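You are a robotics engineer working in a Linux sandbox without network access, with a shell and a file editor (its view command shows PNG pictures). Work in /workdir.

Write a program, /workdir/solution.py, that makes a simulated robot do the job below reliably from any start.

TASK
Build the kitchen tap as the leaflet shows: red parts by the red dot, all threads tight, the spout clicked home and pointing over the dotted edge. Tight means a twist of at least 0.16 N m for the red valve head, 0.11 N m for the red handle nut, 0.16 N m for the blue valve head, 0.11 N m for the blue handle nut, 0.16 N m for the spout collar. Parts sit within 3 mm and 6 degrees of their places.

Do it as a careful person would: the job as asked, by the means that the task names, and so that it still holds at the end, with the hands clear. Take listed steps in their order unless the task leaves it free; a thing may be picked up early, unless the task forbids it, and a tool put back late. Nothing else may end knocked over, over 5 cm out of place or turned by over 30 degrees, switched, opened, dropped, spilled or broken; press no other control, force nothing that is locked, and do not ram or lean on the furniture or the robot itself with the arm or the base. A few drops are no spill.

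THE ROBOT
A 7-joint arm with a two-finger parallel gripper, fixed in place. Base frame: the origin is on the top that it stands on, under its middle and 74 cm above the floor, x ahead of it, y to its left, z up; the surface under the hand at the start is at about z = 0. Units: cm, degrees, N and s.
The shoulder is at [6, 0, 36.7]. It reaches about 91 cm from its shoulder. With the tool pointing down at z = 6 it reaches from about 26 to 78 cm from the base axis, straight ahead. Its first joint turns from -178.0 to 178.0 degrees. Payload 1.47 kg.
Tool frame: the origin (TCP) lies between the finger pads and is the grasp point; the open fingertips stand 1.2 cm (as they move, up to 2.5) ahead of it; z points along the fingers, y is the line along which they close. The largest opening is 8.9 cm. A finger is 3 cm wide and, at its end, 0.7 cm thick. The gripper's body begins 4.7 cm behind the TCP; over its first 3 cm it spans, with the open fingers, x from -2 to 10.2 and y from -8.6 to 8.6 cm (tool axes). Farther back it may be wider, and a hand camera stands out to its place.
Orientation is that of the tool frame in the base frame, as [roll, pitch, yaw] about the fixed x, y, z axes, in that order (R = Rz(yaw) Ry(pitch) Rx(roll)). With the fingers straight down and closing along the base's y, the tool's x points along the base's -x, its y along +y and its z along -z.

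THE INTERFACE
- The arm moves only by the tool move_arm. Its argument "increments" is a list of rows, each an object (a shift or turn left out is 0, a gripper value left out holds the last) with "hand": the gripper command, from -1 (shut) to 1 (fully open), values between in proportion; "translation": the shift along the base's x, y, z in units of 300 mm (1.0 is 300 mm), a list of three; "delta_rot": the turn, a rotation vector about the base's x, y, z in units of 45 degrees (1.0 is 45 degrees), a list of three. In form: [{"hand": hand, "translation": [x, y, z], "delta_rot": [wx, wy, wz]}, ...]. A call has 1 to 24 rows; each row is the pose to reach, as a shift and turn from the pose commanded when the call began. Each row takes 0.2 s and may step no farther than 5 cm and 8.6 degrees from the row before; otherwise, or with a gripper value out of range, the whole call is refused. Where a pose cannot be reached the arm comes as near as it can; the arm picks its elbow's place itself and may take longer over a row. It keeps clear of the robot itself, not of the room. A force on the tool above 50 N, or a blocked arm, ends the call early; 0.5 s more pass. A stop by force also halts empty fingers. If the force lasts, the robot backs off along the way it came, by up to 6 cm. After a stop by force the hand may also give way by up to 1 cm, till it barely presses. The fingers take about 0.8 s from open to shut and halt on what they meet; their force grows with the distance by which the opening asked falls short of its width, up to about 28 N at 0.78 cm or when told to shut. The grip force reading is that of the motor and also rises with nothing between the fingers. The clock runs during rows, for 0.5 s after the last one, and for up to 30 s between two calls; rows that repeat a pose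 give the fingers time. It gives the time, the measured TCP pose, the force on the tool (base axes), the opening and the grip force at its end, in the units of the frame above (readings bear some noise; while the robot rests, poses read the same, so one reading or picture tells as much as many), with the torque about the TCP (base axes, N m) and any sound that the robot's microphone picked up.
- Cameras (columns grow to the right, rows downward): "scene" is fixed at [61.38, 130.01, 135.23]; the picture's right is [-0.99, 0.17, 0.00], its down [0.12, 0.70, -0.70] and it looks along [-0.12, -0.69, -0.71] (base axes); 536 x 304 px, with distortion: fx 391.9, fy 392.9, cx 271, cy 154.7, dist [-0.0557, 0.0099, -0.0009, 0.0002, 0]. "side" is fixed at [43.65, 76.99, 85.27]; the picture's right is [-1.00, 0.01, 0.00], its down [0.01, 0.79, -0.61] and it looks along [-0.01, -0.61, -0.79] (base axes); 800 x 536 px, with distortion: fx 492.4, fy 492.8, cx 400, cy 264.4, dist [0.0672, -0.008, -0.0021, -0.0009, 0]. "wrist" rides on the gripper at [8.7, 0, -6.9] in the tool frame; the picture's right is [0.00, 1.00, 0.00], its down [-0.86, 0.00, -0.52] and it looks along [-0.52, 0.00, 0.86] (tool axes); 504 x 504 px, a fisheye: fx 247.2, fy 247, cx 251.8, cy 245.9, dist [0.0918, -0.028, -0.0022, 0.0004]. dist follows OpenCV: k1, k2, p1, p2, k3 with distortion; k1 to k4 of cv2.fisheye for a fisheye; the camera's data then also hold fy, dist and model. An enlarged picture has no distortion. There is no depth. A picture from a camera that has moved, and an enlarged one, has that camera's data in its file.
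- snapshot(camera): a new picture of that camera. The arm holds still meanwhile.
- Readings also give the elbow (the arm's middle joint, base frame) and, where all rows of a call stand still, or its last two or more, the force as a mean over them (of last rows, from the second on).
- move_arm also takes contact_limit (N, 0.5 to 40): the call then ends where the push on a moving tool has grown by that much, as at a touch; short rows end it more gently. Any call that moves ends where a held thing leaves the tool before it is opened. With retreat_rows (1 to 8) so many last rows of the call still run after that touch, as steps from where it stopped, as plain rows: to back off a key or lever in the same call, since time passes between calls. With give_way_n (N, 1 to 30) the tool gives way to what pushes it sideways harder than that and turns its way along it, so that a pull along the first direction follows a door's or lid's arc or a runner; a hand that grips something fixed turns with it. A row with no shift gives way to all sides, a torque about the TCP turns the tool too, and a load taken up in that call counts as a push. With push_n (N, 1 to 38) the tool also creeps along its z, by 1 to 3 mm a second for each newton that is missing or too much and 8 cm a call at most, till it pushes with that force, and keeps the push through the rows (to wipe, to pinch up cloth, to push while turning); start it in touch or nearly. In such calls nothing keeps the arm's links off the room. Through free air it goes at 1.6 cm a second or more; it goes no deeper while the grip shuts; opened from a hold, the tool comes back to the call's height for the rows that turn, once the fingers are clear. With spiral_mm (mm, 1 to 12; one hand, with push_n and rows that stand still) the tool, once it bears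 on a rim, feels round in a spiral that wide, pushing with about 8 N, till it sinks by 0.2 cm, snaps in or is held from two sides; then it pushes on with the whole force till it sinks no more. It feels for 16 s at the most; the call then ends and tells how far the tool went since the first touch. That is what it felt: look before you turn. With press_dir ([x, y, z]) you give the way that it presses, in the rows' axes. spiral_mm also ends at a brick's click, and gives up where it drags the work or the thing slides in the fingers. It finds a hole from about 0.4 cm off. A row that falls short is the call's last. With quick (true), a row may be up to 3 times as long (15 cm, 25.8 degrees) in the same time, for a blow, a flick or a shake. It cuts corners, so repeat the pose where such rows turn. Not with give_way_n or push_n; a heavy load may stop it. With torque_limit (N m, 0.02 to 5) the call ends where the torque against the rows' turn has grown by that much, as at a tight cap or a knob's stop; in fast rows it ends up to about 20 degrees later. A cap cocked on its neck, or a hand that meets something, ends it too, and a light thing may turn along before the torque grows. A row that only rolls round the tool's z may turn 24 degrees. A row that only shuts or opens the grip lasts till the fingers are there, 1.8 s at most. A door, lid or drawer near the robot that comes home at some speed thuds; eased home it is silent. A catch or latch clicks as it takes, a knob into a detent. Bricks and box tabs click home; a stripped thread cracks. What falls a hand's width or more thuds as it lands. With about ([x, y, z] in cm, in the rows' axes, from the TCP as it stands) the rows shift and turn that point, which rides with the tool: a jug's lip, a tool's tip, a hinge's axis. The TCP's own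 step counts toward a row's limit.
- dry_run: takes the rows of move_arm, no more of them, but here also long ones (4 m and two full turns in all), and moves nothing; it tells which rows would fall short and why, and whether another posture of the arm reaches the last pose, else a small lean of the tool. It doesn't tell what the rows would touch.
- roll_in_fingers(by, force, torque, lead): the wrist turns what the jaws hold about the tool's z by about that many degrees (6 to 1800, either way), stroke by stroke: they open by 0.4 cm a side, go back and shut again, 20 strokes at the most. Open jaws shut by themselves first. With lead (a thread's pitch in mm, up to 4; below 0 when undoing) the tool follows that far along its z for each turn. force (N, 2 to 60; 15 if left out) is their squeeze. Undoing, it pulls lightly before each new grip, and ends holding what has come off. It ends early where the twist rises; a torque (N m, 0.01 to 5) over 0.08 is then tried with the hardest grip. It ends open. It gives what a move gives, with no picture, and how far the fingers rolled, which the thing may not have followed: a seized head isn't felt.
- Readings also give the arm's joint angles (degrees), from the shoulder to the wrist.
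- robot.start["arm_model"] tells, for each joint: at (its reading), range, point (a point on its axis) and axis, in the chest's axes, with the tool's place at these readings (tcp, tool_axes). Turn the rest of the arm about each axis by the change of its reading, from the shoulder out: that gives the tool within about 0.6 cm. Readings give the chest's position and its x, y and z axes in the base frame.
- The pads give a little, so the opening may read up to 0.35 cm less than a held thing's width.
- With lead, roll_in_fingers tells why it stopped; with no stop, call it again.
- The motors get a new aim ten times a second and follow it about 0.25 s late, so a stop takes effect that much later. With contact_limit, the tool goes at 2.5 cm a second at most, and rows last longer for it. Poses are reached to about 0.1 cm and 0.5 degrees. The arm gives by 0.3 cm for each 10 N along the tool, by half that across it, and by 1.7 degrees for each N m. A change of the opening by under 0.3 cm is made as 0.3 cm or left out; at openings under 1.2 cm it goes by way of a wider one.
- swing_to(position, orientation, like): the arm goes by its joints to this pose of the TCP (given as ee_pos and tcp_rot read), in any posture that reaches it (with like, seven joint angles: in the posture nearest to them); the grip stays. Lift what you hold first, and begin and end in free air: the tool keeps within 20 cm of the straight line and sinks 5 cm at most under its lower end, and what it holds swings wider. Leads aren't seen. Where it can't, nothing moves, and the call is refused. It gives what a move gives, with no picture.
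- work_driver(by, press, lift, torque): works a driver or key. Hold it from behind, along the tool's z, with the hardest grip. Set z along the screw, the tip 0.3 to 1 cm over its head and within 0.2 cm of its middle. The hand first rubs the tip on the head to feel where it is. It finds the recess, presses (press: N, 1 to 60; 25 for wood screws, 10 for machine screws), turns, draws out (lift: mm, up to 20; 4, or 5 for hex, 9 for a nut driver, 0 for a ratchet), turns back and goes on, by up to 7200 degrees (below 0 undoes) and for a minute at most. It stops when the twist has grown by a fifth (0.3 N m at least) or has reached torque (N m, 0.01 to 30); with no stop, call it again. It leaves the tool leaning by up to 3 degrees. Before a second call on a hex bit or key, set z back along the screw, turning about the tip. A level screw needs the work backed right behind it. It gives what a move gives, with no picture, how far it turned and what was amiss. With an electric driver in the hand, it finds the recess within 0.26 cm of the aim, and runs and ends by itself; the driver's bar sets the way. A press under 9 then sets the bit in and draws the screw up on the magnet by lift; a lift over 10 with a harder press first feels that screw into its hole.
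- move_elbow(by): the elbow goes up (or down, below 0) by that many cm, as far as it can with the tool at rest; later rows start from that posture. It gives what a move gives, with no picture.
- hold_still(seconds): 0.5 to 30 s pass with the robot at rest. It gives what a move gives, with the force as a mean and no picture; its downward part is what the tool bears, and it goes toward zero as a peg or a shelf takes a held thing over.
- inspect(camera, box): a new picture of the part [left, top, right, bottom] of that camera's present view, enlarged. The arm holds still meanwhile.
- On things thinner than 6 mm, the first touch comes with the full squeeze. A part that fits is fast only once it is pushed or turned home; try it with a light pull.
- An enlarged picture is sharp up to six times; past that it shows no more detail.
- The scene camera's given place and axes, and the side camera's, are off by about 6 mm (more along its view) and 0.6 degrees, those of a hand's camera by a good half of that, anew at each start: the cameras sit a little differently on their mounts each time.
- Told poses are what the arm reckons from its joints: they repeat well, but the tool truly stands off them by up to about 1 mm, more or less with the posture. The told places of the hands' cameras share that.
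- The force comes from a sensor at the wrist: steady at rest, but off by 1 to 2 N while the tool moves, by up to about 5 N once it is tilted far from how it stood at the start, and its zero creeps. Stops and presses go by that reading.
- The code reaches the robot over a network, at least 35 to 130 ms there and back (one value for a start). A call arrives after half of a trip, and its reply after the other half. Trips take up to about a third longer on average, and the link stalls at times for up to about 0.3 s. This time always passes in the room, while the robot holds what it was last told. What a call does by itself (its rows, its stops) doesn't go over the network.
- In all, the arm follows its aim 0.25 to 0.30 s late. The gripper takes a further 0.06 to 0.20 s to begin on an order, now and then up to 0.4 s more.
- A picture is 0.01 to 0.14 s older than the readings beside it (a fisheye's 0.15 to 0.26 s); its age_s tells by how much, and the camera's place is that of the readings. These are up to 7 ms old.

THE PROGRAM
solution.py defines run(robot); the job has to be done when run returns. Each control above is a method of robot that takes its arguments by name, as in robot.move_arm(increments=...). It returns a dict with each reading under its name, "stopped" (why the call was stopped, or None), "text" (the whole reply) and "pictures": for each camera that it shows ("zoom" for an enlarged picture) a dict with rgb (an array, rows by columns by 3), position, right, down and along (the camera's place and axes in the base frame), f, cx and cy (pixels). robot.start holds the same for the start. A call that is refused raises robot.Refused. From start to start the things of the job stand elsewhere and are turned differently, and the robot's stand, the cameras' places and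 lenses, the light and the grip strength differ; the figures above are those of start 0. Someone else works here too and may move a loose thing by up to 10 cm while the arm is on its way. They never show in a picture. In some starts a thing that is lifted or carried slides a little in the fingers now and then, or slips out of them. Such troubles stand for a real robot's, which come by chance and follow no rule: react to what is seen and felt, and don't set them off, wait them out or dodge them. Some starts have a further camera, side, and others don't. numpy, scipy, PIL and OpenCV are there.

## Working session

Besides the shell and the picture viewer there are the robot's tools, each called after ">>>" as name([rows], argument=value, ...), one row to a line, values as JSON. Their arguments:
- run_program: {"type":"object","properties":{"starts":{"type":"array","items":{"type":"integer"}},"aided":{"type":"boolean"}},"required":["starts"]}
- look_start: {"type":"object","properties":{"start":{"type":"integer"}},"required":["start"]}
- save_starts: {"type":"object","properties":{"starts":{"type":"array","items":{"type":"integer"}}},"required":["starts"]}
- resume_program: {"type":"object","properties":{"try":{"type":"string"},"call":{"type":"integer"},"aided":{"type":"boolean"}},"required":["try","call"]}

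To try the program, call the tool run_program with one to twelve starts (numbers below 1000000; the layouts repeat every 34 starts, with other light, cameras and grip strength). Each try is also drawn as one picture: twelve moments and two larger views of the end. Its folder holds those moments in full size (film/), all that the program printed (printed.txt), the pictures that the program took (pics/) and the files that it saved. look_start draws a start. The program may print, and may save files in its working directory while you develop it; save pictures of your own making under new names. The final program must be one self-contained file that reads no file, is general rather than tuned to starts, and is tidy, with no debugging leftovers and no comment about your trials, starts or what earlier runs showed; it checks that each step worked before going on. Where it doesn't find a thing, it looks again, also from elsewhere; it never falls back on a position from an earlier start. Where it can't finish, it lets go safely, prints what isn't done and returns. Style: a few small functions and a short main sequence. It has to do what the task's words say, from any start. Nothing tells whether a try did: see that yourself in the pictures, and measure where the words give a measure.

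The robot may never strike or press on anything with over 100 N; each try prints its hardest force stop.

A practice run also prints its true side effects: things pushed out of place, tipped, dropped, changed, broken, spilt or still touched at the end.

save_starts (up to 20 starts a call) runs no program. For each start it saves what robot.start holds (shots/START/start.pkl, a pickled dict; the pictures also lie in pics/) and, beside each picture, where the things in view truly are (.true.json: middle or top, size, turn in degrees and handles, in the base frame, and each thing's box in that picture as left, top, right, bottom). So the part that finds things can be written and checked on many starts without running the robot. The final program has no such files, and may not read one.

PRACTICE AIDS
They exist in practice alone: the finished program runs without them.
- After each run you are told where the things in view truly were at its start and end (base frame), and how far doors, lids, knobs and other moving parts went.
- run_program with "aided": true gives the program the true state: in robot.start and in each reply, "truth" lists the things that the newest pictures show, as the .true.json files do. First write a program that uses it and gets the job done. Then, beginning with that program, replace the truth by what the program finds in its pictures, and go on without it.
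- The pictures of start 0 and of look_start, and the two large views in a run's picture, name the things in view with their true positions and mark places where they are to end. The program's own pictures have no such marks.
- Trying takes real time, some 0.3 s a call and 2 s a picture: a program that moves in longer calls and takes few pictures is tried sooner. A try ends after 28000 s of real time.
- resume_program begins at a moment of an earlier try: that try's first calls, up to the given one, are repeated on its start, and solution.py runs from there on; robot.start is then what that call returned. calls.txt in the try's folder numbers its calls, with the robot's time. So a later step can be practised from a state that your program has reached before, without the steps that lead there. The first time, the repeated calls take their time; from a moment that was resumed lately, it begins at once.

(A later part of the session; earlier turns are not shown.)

```bash
cd /workdir; cat src/p8*
```

```text
# ---------------------------------------------------------------- handling a part

PECKS = np.vstack([np.zeros(3), *(turn(Z, np.arange(count) * 720 / count)[:, :3, 0] * radius
                                  for radius, count in ((0.11, 5), (0.19, 9), (0.28, 13)))])


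def foot_of(thing):
    return place_of(thing.pose) + axis_of(thing.pose) * SHAPES[thing.name].foot


def held_foot(arm):
    return carry(arm.pose, foot_of(arm.held)[None])[0]


def take(arm, bench, thing, views, plan):
    """Has a last look at the thing, and grips it."""
    shape = SHAPES[thing.name]
    arm.travel(backed(thing.pose @ plan.hold, 5), bench.obstacles(), plan.way)
    last = arm.look(place_of(thing.pose), 4)
    before = thing.pose  #D
    fits = [fit(shape, thing.pose, some, (0.2, 0.15, 0.08, 0.05), (0.3, 0.3, 0.02, 0.2, 0.2, 2))[0]
            for some in ([*views, last, last], [last])]
    together, alone = (agreement(last, shape, pose) for pose in fits)
    thing.pose = fits[int(alone > 1.15 * together + 0.04 and thing.name != "spout")]
    say('  last look', place_of(thing.pose), 'moved', place_of(thing.pose - before), together, alone, 'hold', place_of(plan.hold), 'tool', polar(thing.pose @ plan.hold), plan.onto_tap)  #D
    keep([last], thing, 'last')  #D
    if thing.name != "spout" and max(together, alone) < 0.12:
        raise Trouble(f"the {thing.name} is no longer where it was")
    grip(arm, bench, thing, plan)
    arm.go(lifted(thing, arm.aim), 0.5)


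def grip(arm, bench, thing, plan):
    """Feels its way in and shuts. For a thin gasket the fingers go on till they touch what it lies on."""
    kind, goal = thing.kind, thing.pose @ plan.hold
    deepest = backed(goal, -0.2 * (thing.name == "gasket"))
    if arm.feel_to(deepest):
        arm.trim(deepest)
    elif place_of(inverse(arm.pose) @ goal)[2] > 0.35:
        say('  met', place_of(inverse(arm.pose) @ goal), turn_between(arm.pose, goal), arm.force, arm.reply['torque'], arm.reply['stopped'], extra(arm.reply))  #D
        bench.blocked.append(goal)
        raise Trouble(f"the fingers met something on their way to the {thing.name}")
    else:
        say('  touched short by', place_of(inverse(arm.pose) @ goal), arm.force)  #D
        arm.go(shift(Z * 0.05) @ arm.aim)
    in_tool = inverse(arm.pose) @ thing.pose
    arm.set_opening(kind.pinch)
    say('  gripped', arm.opening, arm.reply['grasp_force'], 'off', place_of(in_tool - inverse(plan.hold)), 'F', arm.force)  #D
    widest = kind.width + (0.7 if thing.name == "spout" else 0.4)
    if not (arm.is_holding() and 0.7 * kind.width - 0.2 < arm.opening < widest):
        bench.blocked.append(goal)
        raise Trouble(f"the fingers did not close on the {thing.name}")
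    arm.held = Thing(thing.name, shift(Y * (inverse(plan.hold) - in_tool)[1, 3]) @ in_tool)
    bench.loose.remove(thing)


def view_of_held(arm, target, radius):
    """A picture in the tool's frame."""
    view = arm.look(target, radius)
    view.pose = inverse(arm.pose) @ view.pose
    return view


def look_at_spout(arm):
    """Measures where the held spout's foot is. It is lifted between the pictures, so that the background changes."""
    start, views = arm.aim, []
    for rise in (3, 1.5, 0):
        arm.go(shift(Z * rise) @ start, 1)
        views.append(view_of_held(arm, held_foot(arm), 6))
    pose, score = spout_in_hand(views, arm.held.pose)
    say('  spout in hand', foot_of(Thing('spout', pose)) - foot_of(arm.held), score)  #D
    keep(views, Thing('spout', pose, score), 'held')  #D
    if score < 0.26:
        raise Trouble("the spout's foot is not to be seen")
    arm.held.pose = pose


def look_at_held(arm):
    """Measures how the part sits between the fingers, where it may have slid or swung."""
    held, shape = arm.held, SHAPES[arm.held.name]
    if not arm.is_holding():
        raise Trouble(f"the {held.name} has slipped out")
    if held.name == "spout":
        return look_at_spout(arm) if tilt_of(arm.pose @ held.pose) < 60 else None
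    view = view_of_held(arm, place_of(arm.pose @ held.pose), 4)
    pose, score = fit(shape, held.pose, [view], (0.12, 0.08, 0.05), (0.03, 0.02, 0.1, 0.3, 1, 0.3))
    swings = np.array([turned(held.pose, Y * angle) for angle in range(-30, 31, 3)])
    slides = grid(np.arange(-0.6, 0.61, 0.1), [0], np.arange(-1, 1.51, 0.1))
    found = [fit(shape, guess, [view], (0.12, 0.08, 0.05), (0.5, 0.02, 0.5, 0.5, 5, 0.5))
             for guess, _ in search(shape, swings, slides, [view])]
    found = [(guess, fits - max(norm(place_of(guess - held.pose)) - 0.8, 0) / 10) for guess, fits in found]
    slid, slid_score = max(found, key=lambda result: result[1])
    say('  in hand', *[(place_of(p - held.pose), turn_between(held.pose, p).round(), round(s, 2)) for p, s in ((pose, score), (slid, slid_score))], 'SLID' * int(slid_score > 1.15 * score + 0.04))  #D
    held.pose, held.score = (slid, slid_score) if slid_score > 1.15 * score + 0.04 else (pose, score)
    keep([view], held, 'held')  #D


def bring(arm, bench, pose):
    """Carries the held part to this pose."""
    arm.travel(pose @ inverse(arm.held.pose), bench.obstacles())
    look_at_held(arm)
    arm.go(pose @ inverse(arm.held.pose), 1)
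    arm.trim(pose @ inverse(arm.held.pose))


def let_go(arm, width):
    arm.set_opening(width + PLAY)
    arm.held = None
    arm.go(backed(arm.aim, 6.5), 1.5)


def set_down(arm, bench, plan):
    name, kind = arm.held.name, arm.held.kind
    bring(arm, bench, shift(Z * 1.5) @ plan.goal)
    arm.feel_to(shift(-Z * 2.5) @ arm.aim)
    pose = arm.pose @ arm.held.pose
    say('  set down', place_of(pose - plan.goal), 'at', local(bench.tap, place_of(pose)), tilt_of(pose))  #D
    let_go(arm, kind.width)
    bench.loose.append(Thing(name, pose if tilt_of(pose) > 60 else aligned(pose, Z)))
    bench.put_down.append((name, place_of(pose)))


def stand_spout(arm, bench, pose, kind):
    """Leaves the spout standing loosely in its block or its socket."""
    insert(arm, bench, pose, kind)
    let_go(arm, kind.width)
    bench.loose.append(Thing("spout", pose))


def put_aside(arm, bench):
    """Sets down what the hand holds, wherever there is room; held by its bow, the spout goes back into its block."""
    if arm.held.name == "spout" and abs(arm.held.pose[1, 1]) > 0.9:
        return stand_spout(arm, bench, bench.holder, SPOUT_IN_BLOCK)
    for attempt in range(3):
        if attempt:
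            arm.rise(HANDY, polar(bench.boards[attempt - 1])[1], 0, bench.obstacles())
        thing = Thing(arm.held.name, arm.pose @ arm.held.pose)
        plan = first_feasible(arm, bench, thing, plans_to_stand(bench, thing, [(inverse(arm.held.pose), 0, 0)]))
        if plan:
            return set_down(arm, bench, plan)
    raise Lost(f"there is no room to set the {thing.name} down")


# ---------------------------------------------------------------- fitting a part to the tap

def lower(arm, point, target, force=8):
    """Takes a point of the tool down to the target in short steps, giving way to the side where it is pushed.

    Gives the height at which the point arrives, or at which it presses with the force.
    """
    rest = arm.force
    for _ in range(80):
        push, error = arm.force - rest, target - carry(arm.pose, point[None])[0]
        say('     ', error, push) if norm(push) > 2 else 0  #D
        if push[2] > 0.75 * force or error[2] > -0.03 or (arm.held and not arm.is_holding()):
            break
        aside = np.clip(error, -0.1, 0.1) * 0.7 if norm(push[:2]) < 1.2 else push * 0.015
        arm.follow([shift(aside * FLAT + Z * max(error[2], -0.03 * min(force - push[2], 8))) @ arm.aim])
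    return target[2] - error[2]


def sighted(arm, bench, goal):
    """The goal, shifted to where the camera sees the bare socket from the pose that the arm is in."""
    view = arm.look(place_of(goal), 4)
    tap, score = fit(SHAPES["sockets"], bench.tap, [view], (0.15, 0.1, 0.06, 0.04), (0.2, 0.2, *[0.001] * 4))
    say('  socket seen', place_of(tap - bench.tap), score)  #D
    keep([view], Thing('sockets', tap, score), 'socket')  #D
    return shift(place_of(tap - bench.tap)) @ goal if score > 0.3 else goal


def draw_off(arm, kind, **limits):
    """Lifts the held part clear of its socket."""
    arm.go(shift(Z * max(kind.entry + kind.clearance - held_foot(arm)[2], 0)) @ arm.aim, 0.5, **limits)


def insert(arm, bench, goal, kind):
    """Lowers the held part onto its socket, feeling round for the way where it is stopped. Gives its height.

    A gasket has too little play to be fitted once it has slid. It may swing where it is stopped, and so may
    the spout, for which that touch also tells how far it has slid along its stem.
    """
    name, gripped = arm.held.name, arm.held.pose
    bring(arm, bench, above(kind) @ goal)
    if name == "gasket":
        if norm(place_of(arm.held.pose - gripped)) > 0.25:
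            raise Trouble("the gasket has slid in the fingers")
        goal = sighted(arm, bench, goal)
    seat = foot_of(Thing(name, goal))
    for peck in PECKS[:10] if name == "gasket" else PECKS:
        arm.go(shift((seat + peck - held_foot(arm)) * FLAT) @ arm.aim)
        height = lower(arm, foot_of(arm.held), seat + peck - Z * 0.05)
        say('  peck', peck[:2], 'height', height, 'off', (held_foot(arm) - seat)[:2], 'F', arm.force)  #D
        if height < kind.caught or not arm.is_holding():
            return height
        arm.go(shift(Z * 0.6) @ arm.aim)
        if name == "spout" and height > kind.entry + 0.15:
            arm.held.pose = arm.held.pose @ shift(Z * (kind.entry - height))
        if name in ("gasket", "spout") and height > kind.entry - 0.7:
            bring(arm, bench, above(kind) @ goal)
    draw_off(arm, kind)
    raise Trouble(f"the {name} does not go on")


def over_socket(arm, socket, height):
    """The tool pointing down over the socket, turned as it is now."""
    pose = aligned(arm.aim, -Z)
    pose[:3, 3] = place_of(socket) + Z * height
    return pose


def feel_height(arm, socket, name, at_most):
    """The height of the part on the socket, by a touch on its top; a part that sits high is pressed down."""
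    kind = KINDS[name]
    opening, top = kind.probe
    reach = top + fingertip(opening)
    start = over_socket(arm, socket, at_most + reach + 0.8)
    arm.go(shift(Z * max(0, start[2, 3] - arm.aim[2, 3])) @ arm.aim)
    arm.go(over_socket(arm, socket, max(start[2, 3], arm.aim[2, 3])))
    arm.set_opening(opening)
    arm.go(start)
    arm.trim(start)
    arm.feel_to(over_socket(arm, socket, kind.seat + reach - 0.8))
    height = arm.pose[2, 3] - reach
    say('  felt', name, height, 'off', (place_of(arm.pose) - place_of(socket))[:2], 'open', arm.opening)  #D
    if height > kind.seat + 0.15 and not kind.twist:
        height = lower(arm, np.zeros(3), place_of(socket) + Z * (kind.seat + reach - 0.1), 12) - reach
        say('  pressed', height)  #D
    arm.go(shift(Z * (at_most + 1.5 - height)) @ arm.aim)
    return height


def screw_down(arm, socket, name):
    """Turns a part that rests on its thread till it is tight; tells whether it became so."""
    kind = KINDS[name]
    arm.set_opening(kind.width + 0.8)
    arm.held = None
    centred = over_socket(arm, socket, arm.pose[2, 3])
    arm.go(centred)
    arm.trim(centred)
    for _ in range(3):
        arm.note(arm.robot.roll_in_fingers(by=1080, torque=kind.twist, lead=kind.lead))
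        arm.aim, arm.asked = arm.pose, arm.opening
        say('  rolled', arm.pose[2, 3] - centred[2, 3], arm.opening, arm.force, arm.reply['joint angles'][2::4], extra(arm.reply))  #D
        if arm.reply["stopped"]:
            break
    tight = "rose to the torque" in (arm.reply["stopped"] or "")
    let_go(arm, kind.width)
    arm.unwind()
    return tight


def push_spout_home(arm):
    """Pushes the spout till it clicks; tells whether it then withstands a light pull."""
    for _ in range(15):
        arm.follow([shift(-Z * 0.2) @ arm.aim])
        say('  push', held_foot(arm), arm.force, extra(arm.reply)) if arm.force[2] > 12 else 0  #D
        if "heard" in arm.reply["text"] or arm.force[2] > 36:
            break
    pressed = arm.pose[2, 3]
    while arm.force[2] > -5 and arm.pose[2, 3] < pressed + 0.4 and arm.aim[2, 3] < pressed + 1:
        arm.follow([shift(Z * 0.15 + arm.force * FLAT * 0.01) @ arm.aim])
    say('  pulled', arm.pose[2, 3] - pressed, arm.force)  #D
    return arm.pose[2, 3] < pressed + 0.4


def fit_spout(arm, bench, plan):
    for _ in range(3):
        insert(arm, bench, plan.goal, KINDS["spout"])
        if not arm.is_holding():
            break
        if push_spout_home(arm):
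            return let_go(arm, KINDS["spout"].width)
        print("The spout is not home yet")
        draw_off(arm, KINDS["spout"])
    raise Trouble("the spout does not go home")


def put_on(arm, bench, plan, socket):
    """Puts the held part on its socket and lets go. Gives how high it may sit, and whether all went as it should."""
    name, kind = arm.held.name, arm.held.kind
    try:
        height = insert(arm, bench, plan.goal, kind)
    except Trouble:
        if arm.is_holding() or norm(place_of(arm.pose - socket)[:2]) > 4:
            raise
        print(f"The {name} has slipped out over its socket")
        height = kind.entry
    guided = arm.is_holding()
    if kind.twist and guided:
        return height, screw_down(arm, socket, name)
    let_go(arm, kind.width)
    return height, guided


def check_fallen(arm, bench, name, seat):
    """Makes sure by a close look that a part which fell onto its socket lies as it should."""
    thing = Thing(name, seat)
    bench.loose.append(thing)
    examine(arm, bench, thing)
    if thing not in bench.named(name):
        survey(arm, bench)
        raise Trouble(f"the {name} has come off the tap")
    if tilt_of(thing.pose) > 8 or norm(place_of(thing.pose - seat)) > 0.35:
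        raise Trouble(f"the {name} sits askew")
    bench.loose.remove(thing)


def fit_held(arm, bench, plan, side):
    """Fits the held part to its socket, and takes it anew as long as it is felt to sit too high."""
    name, kind, socket = arm.held.name, arm.held.kind, bench.socket(side)
    for _ in range(3):
        height, well = put_on(arm, bench, plan, socket)
        height = feel_height(arm, socket, name, height)
        level = kind.seat - 0.25 < height < kind.seat + 0.3
        if level and well:
            return
        bench.strays.add(name)
        if height <= kind.seat - 0.25:
            survey(arm, bench)
            raise Trouble(f"the {name} has come off the tap")
        if name == "gasket" or (level and not kind.twist):
            return check_fallen(arm, bench, name, plan.goal)
        print(f"The {name} is not home yet")
        thing = Thing(name, shift(Z * (height - kind.seat)) @ plan.goal)
        bench.loose.append(thing)
        arm.set_opening(kind.width + PLAY)
        arm.go(backed(thing.pose @ plan.hold, 6.5))
        grip(arm, bench, thing, plan)
        draw_off(arm, kind, contact_limit=10)
    raise Trouble(f"the {name} does not go home")


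def free_hand(arm, bench):
    """Empties the hand and takes it clear, after a step that failed."""
    if arm.held and arm.is_holding():
        return put_aside(arm, bench)
    slipped, arm.held = arm.held, None
    arm.set_opening(min(arm.opening + PLAY, WIDEST))
    if arm.pose[2, 3] < 20:
        arm.go(backed(arm.aim, 5), 1.5)
    if slipped:
        print(f"The {slipped.name} has slipped out")
        bench.strays.add(slipped.name)
        survey(arm, bench)


def drag(arm, bench, thing):
    """Draws a part that the fingers cannot get round to where there is more room."""
    arm.prepare_fingers(0, bench.obstacles())
    for pose, aside in itertools.islice(drags(bench, thing), 8):
        ways = free_ways(arm.aim, backed(pose, 5), bench.obstacles(), arm.balls())
        way = next((way for way in ways if arm.can_follow([*way, pose, shift(aside) @ pose])), None)
        if way is not None:
            arm.travel(backed(pose, 5), bench.obstacles(), way)
            arm.feel_to(pose)
            room = gaps(bench.obstacles(thing), pose, hand_balls(0)).min()
            lower(arm, np.zeros(3), place_of(pose) - Z * np.clip(room - 0.12, 0, 1))
            say('  drag', thing.name, polar(pose), aside, 'touch', place_of(arm.pose - pose), arm.force)  #D
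            arm.go(shift(aside) @ arm.aim, 0.35, contact_limit=15)
            say('  dragged', place_of(arm.pose - pose), arm.force, arm.reply['stopped'])  #D
            thing.pose = shift(place_of(arm.pose - pose) * FLAT) @ thing.pose
            bench.strays.add(thing.name)
            return arm.go(backed(arm.aim, 5), 1.5)
    arm.rise(*polar(thing.pose)[:2], 0, bench.obstacles())
    raise Trouble(f"the hand does not get at the {thing.name}")


def make_room(arm, bench, thing):
    """Looks closely at the nearest other part, moves it away if that did not help, or else drags this one."""
    apart = {other: norm(place_of(other.pose - thing.pose)) for other in bench.loose if other.name != "spout"}
    near = [other for other in apart if other is not thing and apart[other] < 9]
    if thing.name != "spout" and (not near or thing.tries % 3 == 0):
        return drag(arm, bench, thing)
    if not near:
        raise Trouble("the hand does not get at the spout")
    other = min(near, key=lambda other: apart[other] + other.tries)
    views = examine(arm, bench, other)
    plan = plan_for(arm, bench, other) if other in bench.loose and thing.tries > 1 else None
    if plan:
        take(arm, bench, other, views, plan)
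        set_down(arm, bench, plan)


def fit_part(arm, bench, name, side):
    """Finds a part, stands it up if need be, and fits it."""
    troubled = False
    for _ in range(16):
        try:
            if troubled:
                free_hand(arm, bench)
            troubled = False
            thing, views = find(arm, bench, name)
            plan = plan_for(arm, bench, thing, side)
            if plan is None:
                say('TROUBLE', 'no room')  #D
                make_room(arm, bench, thing)
                continue
            take(arm, bench, thing, views, plan)
            if not plan.onto_tap:
                set_down(arm, bench, plan)
            elif name != "spout":
                return fit_held(arm, bench, plan, side)
            elif thing.stands:
                return fit_spout(arm, bench, plan)
            else:
                stand_spout(arm, bench, plan.goal, thing.kind)
        except Lost:
            raise
        except (Trouble, arm.robot.Refused) as trouble:
            print("Trying again:", trouble)
            say('TROUBLE', trouble, arm.reply['joint angles'])  #D
            troubled = True
    raise Lost(f"the {name} could not be fitted")


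def aim_spout(arm, bench):
    """Looks where the fitted spout points, and swivels it by its bow till that is over the dotted edge."""
    spout, seat = bench.fitted[-1], bench.seat("spout", MIDDLE)
    for _ in range(4):
        views = close_views(arm, bench, spout)
        seen = spout_at(place_of(seat), 0.3, views)
        error = wrap(heading(seen.pose[:3, 0]) - heading(seat[:3, 0]))
        say('  spout points', error, place_of(seen.pose - seat), tilt_of(seen.pose), seen.score)  #D
        keep(views, seen)  #D
        if seen.score < 0.2:
            continue
        if abs(error) < 2.5:
            return
        spout.pose = seat @ turn(Z, error)
        holds = shift([5, 0, 6.7]) @ turn(Z, [0, 180]) @ DOWN
        hold = holds[effort(seat @ holds).argmin()]
        arm.prepare_fingers(spout.kind.width + 2, bench.obstacles())
        arm.travel(backed(spout.pose @ hold, 5), bench.obstacles())
        if arm.feel_to(spout.pose @ hold):
            arm.set_opening(spout.kind.width + 0.1)
            arm.follow(seat @ turn(Z, np.linspace(error, 0, int(abs(error) / 2) + 2)) @ hold, contact_limit=15)
        let_go(arm, spout.kind.width)
    raise Lost("the spout is not seen to point over the dotted edge")


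# ---------------------------------------------------------------- the job

def withdraw(arm, bench):
    """Leaves the hand empty and high above the table."""
    try:
        if arm.held and arm.is_holding():
            put_aside(arm, bench)
    except (Trouble, arm.robot.Refused):
        arm.feel_to(shift(-Z * arm.pose[2, 3]) @ arm.aim)
    try:
        if arm.pose[2, 3] < 22:
            let_go(arm, arm.opening)
        arm.rise(HANDY, polar(arm.aim)[1], 0, bench.obstacles() if bench else STAND)
    except (Trouble, arm.robot.Refused) as trouble:
        print("The hand is not quite clear:", trouble)


def run(robot):
    import dev; dev.add_picture(robot)  #D
    arm, bench = Arm(robot), None
    bench = dev.resume(arm, globals())  #D
    try:
        if bench: return dev.go_on(arm, bench, globals())  #D
        bench = Bench(find_tap(arm))
        survey(arm, bench)
        return dev.go_on(arm, bench, globals())  #D
        for name, side in LEAFLET:
            fit_part(arm, bench, name, side)
            bench.fitted.append(Thing(name, bench.seat(name, side)))
        aim_spout(arm, bench)
        print("The tap is built.")
    except (Trouble, robot.Refused) as trouble:
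        left = [f"{name} {SIDES[side]}" for name, side in LEAFLET[len(bench.fitted) if bench else 0:]]
        print(f"Cannot finish: {trouble}. Not done: {', '.join(left) or 'pointing the spout'}.")
    withdraw(arm, bench)
```

```bash
cd /workdir; cat src/p4*
```

```text
# ---------------------------------------------------------------- finding things

MAP_CELL, MAP_SIZE = 0.25, 560
ON_TABLE = (2, 2, 0.001, 0.001, 0.001, 5)


def top_view(view, image, frame):
    """The picture as a map of the frame's x-y plane, and which cells of the map it shows."""
    plane = inverse(view.pose) @ frame @ shift(-FLAT * MAP_CELL * MAP_SIZE / 2)
    lens = np.array([[view.f, 0, view.centre[0]], [0, view.f, view.centre[1]], [0, 0, 1]])
    matrix = lens @ (plane[:3, [0, 1, 3]] * [MAP_CELL, MAP_CELL, 1])
    image, shown = (cv2.warpPerspective(source, matrix, (MAP_SIZE, MAP_SIZE), flags=cv2.WARP_INVERSE_MAP | 1)
                    for source in (image, cv2.erode(np.float32(view.clear), np.ones((9, 9)))))
    cells = np.arange(MAP_SIZE)
    ahead = matrix[2, 0] * cells + matrix[2, 1] * cells[:, None] + matrix[2, 2] > 0
    return image, (shown > 0.99) & ahead


def mosaic(views, measure, frame):
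    """The mean of a measure of the pictures, as a map; nearer views count for more."""
    total, count = np.zeros((2, MAP_SIZE, MAP_SIZE), np.float32)
    for view in views:
        image, shown = top_view(view, measure(view), frame)
        total, count = total + image * shown / view.pixel, count + shown / view.pixel
    return np.float32(total / np.maximum(count, 1e-6))


def peaks(values, apart, count, least=0.0):
    """The places of a map's highest peaks."""
    size = 2 * int(apart / MAP_CELL) + 1
    rows, columns = np.nonzero((values == cv2.dilate(values, np.ones((size, size)))) & (values > least))
    best = np.argsort(-values[rows, columns])[:count]
    return np.column_stack([(np.column_stack([columns[best], rows[best]]) - MAP_SIZE / 2) * MAP_CELL, best * 0])


def cell_of(place):
    return tuple(np.clip(np.round(place[..., 1::-1] / MAP_CELL + MAP_SIZE / 2), 0, MAP_SIZE - 1).astype(int).T)


def table_cells(step):
    """Places all over the part of the table where things may lie, in the tap's frame."""
    return grid(np.arange(-56, 56, step), np.arange(-24, 44, step), [0])


def tints(view):
    logs = view.logs()
    return logs[..., 0] - logs[..., 1], logs[..., 1] - logs[..., 2]


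def darker_wood(view):
    warm, yellow = tints(view)
    return np.clip((warm - 0.7 * yellow + 0.06) / 0.16, 0, 1) * np.clip(warm / 0.1 - 1, 0, 1)


def paper(view):
    warm, yellow = tints(view)
    return np.clip((0.6 - abs(warm + yellow)) / 0.4, 0, 1.3) * np.clip(view.logs()[..., 1] - 3.5, 0, 1)


def blue_cloth(view):
    return colours(view.logs())[BLUE]


def unrest(view):
    """High where edges run in all directions, which wood grain and shadows do not."""
    down, right = np.gradient(np.log(blur(np.float32(view.rgb), 0.1 / view.pixel) + 50), axis=(0, 1))
    xx, yy, xy = ((a * b).sum(-1) for a, b in ((right, right), (down, down), (right, down)))
    scale = 1 / (xx + yy + (0.7 * view.pixel) ** 2)
    xx, yy, xy = (blur(product * scale, 0.8 / view.pixel) for product in (xx, yy, xy))
    return np.sqrt(np.maximum(xx + yy - np.hypot(xx - yy, 2 * xy), 0))


def tap_in(view):
    """The body's pose by its red and its blue dot, and how well it fits."""
    frame = shift([*view.eye[:2], DECK])
    logs, shown = top_view(view, view.logs(), frame)
    warm, yellow = logs[..., 0] - logs[..., 1], logs[..., 1] - logs[..., 2]
    shown = cv2.erode(np.uint8(shown), np.ones((9, 9)))
    reds, blues = (peaks((blur(tint, 1.5) - blur(tint, 5)) * shown, 2, 12, 0.01) + [*view.eye[:2], 0]
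                   for tint in (warm - 0.5 * yellow, -warm - yellow))
    results = [(None, 0)]
    for red, blue in itertools.product(reds, blues):
        if abs(norm(red - blue) - 2 * DOT[0]) < 1.2:
            pose = shift((red + blue) / 2) @ turn(Z, heading(red - blue)) @ shift(-Y * DOT[1])
            pose, score = fit(SHAPES["deck"], pose, [view], (0.8, 0.4, 0.2), ON_TABLE)
            results.append((pose, score * view.shows(carry(pose, SHAPES["deck"].edges[:, :3])).mean()))
    return max(results, key=lambda result: result[1])


def patches(values, frame, half, count):
    """Poses of the rectangles of this half size that stand out most from what lies before and beside them."""
    cells = grid(*[np.arange(-120, 121) * MAP_CELL] * 2, [0]).reshape(241, 241, 3).swapaxes(0, 1)
    best, spins = np.zeros((2, MAP_SIZE, MAP_SIZE), np.float32)
    for spin in range(-30, 31, 2):
        own = local(turn(Z, spin), cells)[..., :2]
        beyond = (abs(own) - half).max(-1)
        inner, outer = (beyond < 0) & (beyond > -2.5), (beyond > 0) & (beyond < 2.5) & (own[..., 1] > -half[1])
        score = cv2.filter2D(values, -1, np.float32(inner / inner.sum() - outer / outer.sum()))
        best, spins = np.maximum(best, score), np.where(score > best, spin, spins)
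    return [frame @ shift(place) @ turn(Z, spins[cell_of(place)]) for place in peaks(best, 20, count, 0.2)]


def rise_of(name, tilt):
    """How far a part's middle lies over its lowest point."""
    return max(r * np.sin(np.radians(tilt)) - z * np.cos(np.radians(tilt)) for r, z, *_ in SHAPES[name].profile)


def lowest_of(thing):
    return thing.pose[2, 3] - rise_of(thing.name, tilt_of(thing.pose))


def lies_on_tap(thing):
    return thing.name != "spout" and lowest_of(thing) > DECK - 0.7


def resting(name, floors, tilts):
    """The ways in which a part may stand, lean or lie over the origin, on floors of these heights."""
    poses = []
    for tilt in tilts:
        upright, flat = tilt % 180 == 0, rise_of(name, 0) < rise_of(name, 90)
        bearings = [0] if upright else range(0, 360, 45 if flat and tilt in KINDS[name].tilts else 15)
        spins = range(0, 90, 10 if upright else 23) if name == "handle" else [0]
        floor, bearing, spin = grid(list(floors), bearings, spins).T
        poses += [*shift(np.outer(floor + rise_of(name, tilt), Z)) @ turn(Z, bearing) @ turn(Y, tilt) @ turn(Z, spin)]
    return np.array(poses)


def refine(shape, pose, views, reach, swing):
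    """The best pose within this reach and swing of the given one, and how well it fits."""
    spins = grid(*[np.linspace(-swing, swing, 5)] * 2, [0] if shape.round_about_z else [-swing / 2, 0, swing / 2])
    offsets = grid(*[np.linspace(-reach, reach, 9)] * 3)
    found = search(shape, pose @ turn(spins), offsets[norm(offsets) <= reach * 1.1], views, 1)
    return fit(shape, found[0][0], views, (0.15, 0.08, 0.05))


def views_of(points, views, count=3):
    """The sharpest few of the views that show the points, from directions well apart if there are such."""
    showing = [view for view in views if view.shows(points).mean() > 0.85]
    for least in (9, 3):
        chosen = []
        for view in sorted(showing, key=lambda view: norm(view.eye - points[0]) / view.f):
            if all(angle_between(view.eye - points[0], other.eye - points[0]) > least for other in chosen):
                chosen.append(view)
        if len(chosen) > 1:
            break
    return chosen[:count]


def evidence(thing, by_chance=0.1):
    """A large outline is less likely than a small one to fit by chance, and flat parts seldom lie on their side."""
    size = norm(SHAPES[thing.name].walls[:, [2, 6]]).max()
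    unusual = tilt_of(thing.pose) > 60 and thing.name != "spout" and rise_of(thing.name, 0) < rise_of(thing.name, 90)
    return (thing.score * (0.8 if unusual else 1) - by_chance) * np.sqrt(size)


def overlaps(thing, obstacles):
    """Whether the middle of the thing lies in or close to an obstacle."""
    balls = thing.balls()
    return (distances(obstacles, balls[:, :3]) < 0.4 * balls[:, 3]).any()


def pierces(thing, obstacles):
    """Whether the outside of the thing reaches well into an obstacle."""
    cores = [box(pose, np.maximum(half - 0.3, 0), max(corner - 0.3, 0)) for pose, half, corner in obstacles]
    return (distances(cores, thing.hull()[:, :3]) == 0).any()


def spout_in(views, boards):
    """The spout, standing in its block on one of the boards."""
    stems = []
    for board, offset in itertools.product(boards, grid(*[np.arange(-12, 13, 3)] * 2, [-SHAPES["spout"].foot])):
        pose = board @ shift(offset)
        near = views_of(place_of(pose) + np.outer([-9, -4, 1, 6], Z), views, 4)
        stems += [(*search(SHAPES["stem"], pose[None], disc(2.1, 0.15), near, 1)[0], near)] if len(near) > 1 else []
    found = [spout_at(place_of(pose), 0.75, near) for pose, _, near in sorted(stems, key=lambda stem: -stem[1])[:16]]
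    return max(found, key=lambda thing: thing.score, default=None)


def spout_at(place, reach, views):
    """The spout, standing with its bow at about this place; its weight makes it lean a little towards its outlet."""
    spin, lean = grid(np.arange(0, 360, 3), [0, 2]).T
    found = search(SHAPES["spout"], shift(place) @ turn(Z, spin) @ turn(Y, lean), disc(reach, 0.15), views, 2)
    fits = [fit(SHAPES["spout"], pose, views, (0.5, 0.3, 0.15, 0.08, 0.05), (1, 1, 0.1, 2, 2, 10)) for pose, _ in found]
    return Thing("spout", *max(fits, key=lambda result: result[1]))


def streaks(view):
    """High where the picture is full of fine edges, as along a chrome tube."""
    slope = norm(norm(np.stack(np.gradient(view.logs(), axis=(0, 1)), -1)))
    return np.float32(saturate(slope * 0.02 / view.pixel))


def spout_guesses(views, frame):
    """The few likeliest poses of the spout on its side in the frame's x-y plane, by its shape in a map."""
    values, found, guesses = mosaic(views, streaks, frame), [], []
    cells = grid(*[np.arange(-70, 71) * MAP_CELL] * 2, [0]).reshape(141, 141, 3).swapaxes(0, 1)
    on_table = np.zeros_like(values)
    on_table[cell_of(table_cells(MAP_CELL) * 0.85)] = 1
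    for face, bearing in itertools.product((90, -90), range(0, 360, 6)):
        pose = turn(Z, bearing) @ turn(X, face) @ shift(-X * 5)
        apart = distances(Thing("spout", pose).obstacles(), cells)
        on, beside = apart == 0, (apart > 0.6) & (apart < 2)
        scores = cv2.filter2D(values, -1, np.float32(on / on.sum() - beside / beside.sum())) * on_table
        found += [(scores[cell_of(place)], frame @ shift(place) @ pose) for place in peaks(scores, 10, 2)]
    for _, pose in sorted(found, key=lambda result: -result[0]):
        if len(guesses) < 5 and all(norm(carry(pose - other, SPOUT_MARKS)).max() > 3.5 for other in guesses):
            guesses.append(pose)
    return guesses


def spout_lying(bench, views):
    """The spout, fallen on its side or propped up on something."""
    near = [(pose, views_of(carry(pose, SPOUT_MARKS), views))
            for height in (1.5, 3, 5) for pose in spout_guesses(views, bench.tap @ shift(Z * height))]
    found = [spout_near(bench, pose, some, 1) for pose, some in near if len(some) > 1]
    return max(found, key=lambda thing: thing.score, default=None)


def spout_near(bench, pose, views, doubt):
    """The spout, resting on what is under it about as given; the doubt is 1 if its tilt is unknown."""
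    middle, shape, tube = shift([3, 0, -2]), SHAPES["bare spout"], place_of(on_axis("spout", np.arange(0.5, 31, 2)))
    fits = [(pose, 0)]
    for share in (doubt, doubt / 2, doubt / 4):
        spins = grid(*[np.linspace(-1, 1, count) * most for count, most in ((13, 24), (5, 6), (9, 24))])
        poses = fits[0][0] @ middle @ turn(spins * share) @ inverse(middle)
        points = carry(poses, tube).reshape(-1, 3)
        sunk = (bench.floor_heights(points) + 0.85 - points[:, 2]).reshape(len(poses), -1).max(1)
        found = search(shape, shift(np.outer(sunk, Z)) @ poses, disc(0.3 + 1.3 * share, 0.15), views, 5)
        fits += [fit(shape, guess, views, (0.25, 0.15, 0.08, 0.05), (0.5, 0.5, 0.04, 0.5, 0.5, 3))
                 for guess, _ in found]
        fits.sort(key=lambda result: -result[1])
    return Thing("spout", *fits[0])


def spout_in_hand(views, pose):
    """How the spout has swung between the fingers, by the two thin dark seals at its foot, and how clear they are."""
    swing, sway = grid(np.arange(-14, 14, 0.1), np.arange(-2.4, 2.5, 0.15)).T
    pivot, scores = shift(Z * 1.5), []
    poses = pivot @ turn(unit(np.cross(Y, axis_of(pose))), sway) @ turn(Y, swing) @ inverse(pivot) @ pose
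    for view in views:
        arc = turn(Z, heading(local(pose, view.eye)) + np.arange(-60, 61, 6))[:, :3, 0] * 0.85
        arcs = [carry(poses, arc + Z * (LOWER_SEAL + 0.3 * k)) for k in range(4)]
        lower, between, upper, over = (view.sample(points).mean(-1) for points in arcs)
        scores.append(saturate(np.array([np.minimum(between, over) - upper, between - lower])).mean(-1).min(0))
    scores = np.sort(scores, 0)[:-1].mean(0)
    return poses[scores.argmax()], scores.max()


POLE = np.array([-10, 17, 0])
STAND = [box(shift([-0.5, 4.25, 8.5]), (13.7, 17.45, 1.5)), box(shift([-0.5, 4.25, 5]), (13.2, 13, 5)),
         cylinder(shift(X * 6), 7, 10, 40), cylinder(shift(POLE), 5, 10, 100)]


class Bench:
    """What is known of the table: the tap, the fixtures round it, and the parts."""

    def __init__(self, tap):
        self.tap, self.boards, self.rails = tap, [], []
        self.holder, self.block = None, None  # how the spout stands in its block, and the block
        self.loose, self.doubtful, self.fitted = [], [], []
        self.strays = set()  # the names of parts that may have fallen, and may lean anywhere
        self.floors = [box(tap @ shift([0, 1.14, DECK / 2]), (13.5, 6, DECK / 2))]
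        self.fixtures, self.surveys = list(STAND), 0
        self.put_down, self.blocked = [], []  # where parts were set down, and poses of the tool at which grips failed
        for side in (BLUE_SIDE, MIDDLE, RED_SIDE):
            self.fixtures += [cylinder(self.socket(side), 1.45, DECK, 7), cylinder(self.socket(side), 1.15, 7, MOUTH)]

    def socket(self, side):
        return self.tap @ shift(X * side * SOCKET_PITCH)

    def seat(self, name, side):
        return self.socket(side) @ shift(Z * (KINDS[name].seat - SHAPES[name].foot)) @ turn(Z, 90)

    def obstacles(self, without=None):
        things = [thing for thing in self.loose + self.fitted if thing is not without]
        return self.floors + self.rails + self.fixtures + obstacles_of(things)

    def wanted(self):
        """How many of each part are not yet on the tap."""
        if any(t.pose[2, 3] < 0 for t in self.fitted): return collections.Counter([n for n, _ in LEAFLET[len(self.fitted):]] + [t.name for t in self.fitted if t.pose[2, 3] < 0])  #D
        return collections.Counter(name for name, _ in LEAFLET[len(self.fitted):])

    def floor_heights(self, points):
        heights = np.zeros(len(points))
        for pose, half, _ in self.floors + self.rails:
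            over = (abs(local(pose, points)) < half)[:, :2].all(1)
            heights[over] = np.maximum(heights[over], pose[2, 3] + half[2])
        return heights

    def restings(self, name, place):
        """The poses that a part may have over this place."""
        kind, floors = KINDS[name], set(self.floor_heights(place + disc(3.5, 0.5)).round(1))
        floors |= {2.0} if BOARD[2] in floors and not self.rails else set()
        poses = [resting(name, floors, kind.tilts)]
        if name in self.strays:
            perches = {floor + rise for floor in floors for rise in (0, 0.6, 1.2)}
            poses += [resting(name, perches, range(0, 90 if name == "gasket" else 181, 15))]
            if any(norm((place - place_of(self.socket(side)))[:2]) < 2.5 for side in SIDES):
                poses += [resting(name, np.arange(kind.seat, kind.entry + 0.4, 0.4), (0, 12, 24, 36))]
        return shift(place * FLAT) @ np.concatenate(poses)

    def clash(self, thing, other):
        """Whether two things cannot both be there; a stray may lean on another part or hang over it."""
        apart = norm(place_of(thing.pose - other.pose))
        twins = thing.kind is other.kind and apart < 0.7 * thing.kind.bulk[0][0]
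        if apart > 7 or twins:
            return twins
        strays = [(a, b) for a, b in ((thing, other), (other, thing)) if a.name in self.strays and a not in self.fitted]
        if strays:
            return all(pierces(a, b.obstacles()) for a, b in strays)
        return overlaps(thing, other.obstacles()) or overlaps(other, thing.obstacles())

    def has_room(self, thing):
        collides = pierces if thing.name in self.strays else overlaps
        return not (collides(thing, self.fixtures) or any(self.clash(thing, other) for other in self.fitted))

    def recognise(self, place, views, reach=2.2):
        """Which of the missing parts may lie at about this place."""
        guesses = []
        for name in sorted(self.wanted().keys() - {"spout"}):
            count = 40 if name in self.strays else 2
            found = search(SHAPES[name], self.restings(name, place), disc(reach, 0.16), views, count)
            guesses += itertools.islice(filter(self.has_room, (Thing(name, *guess) for guess in found)), 2)
        things = []
        for guess in sorted(guesses, key=lambda guess: -evidence(guess, 0.3))[:4]:
            if guess.score > 0.42:
                thing = Thing(guess.name, *refine(SHAPES[guess.name], guess.pose, views, 0.5, 8))
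                things += [thing] if abs(lowest_of(thing) - lowest_of(guess)) < 0.6 and self.has_room(thing) else []
        return things

    def add_fixtures(self, views):
        """Finds the boards and the leaflet; tells whether all are there."""
        level = self.tap @ shift(Z * BOARD[2])
        boards = [fit(SHAPES["board"], pose, views, (0.4, 0.2, 0.1), ON_TABLE)[0]
                  for pose in patches(mosaic(views, darker_wood, level), level, BOARD[:2], 2)]
        feet = [foot for foot in patches(mosaic(views, paper, self.tap), self.tap, (21, 1.25), 5)
                if local(self.tap, place_of(foot))[1] < 0]
        sheets = [fit(SHAPES["leaflet"], foot @ shift(Y * 1.25), views, (1, 0.5, 0.25, 0.1), ON_TABLE) for foot in feet]
        say('sheets', [(place_of(inverse(self.tap) @ p)[:2], round(s, 2)) for p, s in sheets])  #D
        sheet, score = max(sheets, key=lambda result: result[1], default=(None, 0))
        if score < 0.18 or len(boards) < 2:
            return False
        wall = self.tap @ shift([0, local(self.tap, place_of(sheet))[1] - 30, 50])
        self.boards = boards
        self.floors += [box(board @ shift(-Z * BOARD[2] / 2), BOARD * [1, 1, 0.5], 1.5) for board in boards]
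        self.fixtures += [box(sheet @ LEAFLET_LEAN @ shift([0, -1, 15]), (21.5, 1.5, 15.5)), box(wall, (100, 10, 50)),
                          box(sheet @ shift([0, -10, 2]), (21.5, 8, 2)), box(sheet @ shift([0, -14, 8]), (21.5, 4, 8))]
        return True

    def spout_sightings(self, views):
        """Where the spout may be: in its block or, if it may have fallen, in its socket or on its side."""
        yield spout_in(views, self.boards)
        if "spout" in self.strays:
            seat = place_of(self.seat("spout", MIDDLE))
            near = views_of(seat + np.outer([-4, 1, 6], Z), views, 4)
            yield spout_at(seat, 0.3, near) if len(near) > 1 else None
            yield spout_lying(self, views)

    def note_block(self, spout):
        foot = carry(spout.pose, Z[None] * -11.8)[0]
        frame = shift(foot * FLAT) @ turn(Z, heading(spout.pose[:3, 0]))
        self.fixtures = [fixture for fixture in self.fixtures if fixture is not self.block]
        self.holder, self.block = shift(Z * (foot[2] + 11.8)) @ frame, box(frame @ shift(Z * 3), (2.3, 2.3, 1.7))
        self.fixtures.append(self.block)

    def named(self, name):
        return [thing for thing in self.loose if thing.name == name]

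    def find_rails(self):
        """Gaskets that lie above a board lie on a rail along it."""
        rails = []
        for board in self.boards:
            places = [local(board, place_of(thing.pose)) for thing in self.named("gasket")]
            across = [place[1] for place in places if (abs(place[:2]) < BOARD[:2]).all() and place[2] > 0.5]
            rails += [box(board @ shift([0, np.median(across), 0.4]), (11.7, 0.55, 0.4))] if across else []
        return rails

    def restless_places(self, views):
        """Places where something may lie, the likeliest first; a stray may also lie on the tap."""
        level = self.tap @ shift(Z * 1.5)
        interest = mosaic(views, unrest, level) * (blur(mosaic(views, blue_cloth, level), 10) < 0.25)
        cells = table_cells(0.5)
        places = carry(level, cells[np.argsort(-interest[cell_of(cells)])[:len(cells) // 2]])
        places = places[(distances(self.fixtures, places) > 0.7) & (distances(self.fixtures, places + Z * 6) > 0)]
        deck = carry(self.tap, grid(np.arange(-12, 13, 3), [-3, 0, 3, 6], [DECK]))
        return np.vstack([deck, places]) if self.strays & self.wanted().keys() else places

    def list_parts(self, views):
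        """Works through the restless places till all parts are surely found."""
        places, guesses, sure = self.restless_places(views), [], []
        spout, on_deck = self.named("spout"), (places[:, 2] > 3).sum()
        for count in range(-on_deck, 80):
            if len(places) == 0 or (len(sure) == self.wanted().total() and count > 2 * len(sure) + 4):
                break
            near = views_of(places[0] + disc(2.5, 2.5), views)
            guesses += self.recognise(places[0], near) if len(near) > 1 else []
            self.loose = spout + self.likeliest(guesses)
            sure = [thing for thing in self.loose if evidence(thing) > 0.24]
            places = places[(norm(places - places[0]) > 2.3) & (distances(obstacles_of(sure), places) > 0.8)]
        self.rails = self.rails or self.find_rails()
        self.doubtful = [guess for guess in sorted(guesses, key=lambda guess: -evidence(guess))
                         if evidence(guess) > 0.05 and not any(self.clash(guess, thing) for thing in sure)]
        say('places', count, [(t.name, local(self.tap, place_of(t.pose)).round(1).tolist(), int(tilt_of(t.pose)), round(t.score, 2)) for t in self.loose])  #D

    def likeliest(self, guesses):
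        """The best of the guesses that go together, no more of a kind than the leaflet has."""
        wanted, chosen = self.wanted(), []
        for guess in sorted(guesses, key=lambda guess: -evidence(guess)):
            if wanted[guess.name] > 0 and evidence(guess) > 0.1 and not any(self.clash(guess, t) for t in chosen):
                wanted[guess.name] -= 1
                chosen.append(guess)
        return chosen

    def note(self, thing):
        """Lists a thing, and strikes out what cannot be there as well."""
        self.loose = [other for other in self.loose
                      if other is not thing and (other.name == "spout" or not self.clash(thing, other))] + [thing]
        if thing.name == "spout" and thing.stands and norm(place_of(thing.pose - self.tap)[:2]) > 3:
            self.note_block(thing)
```

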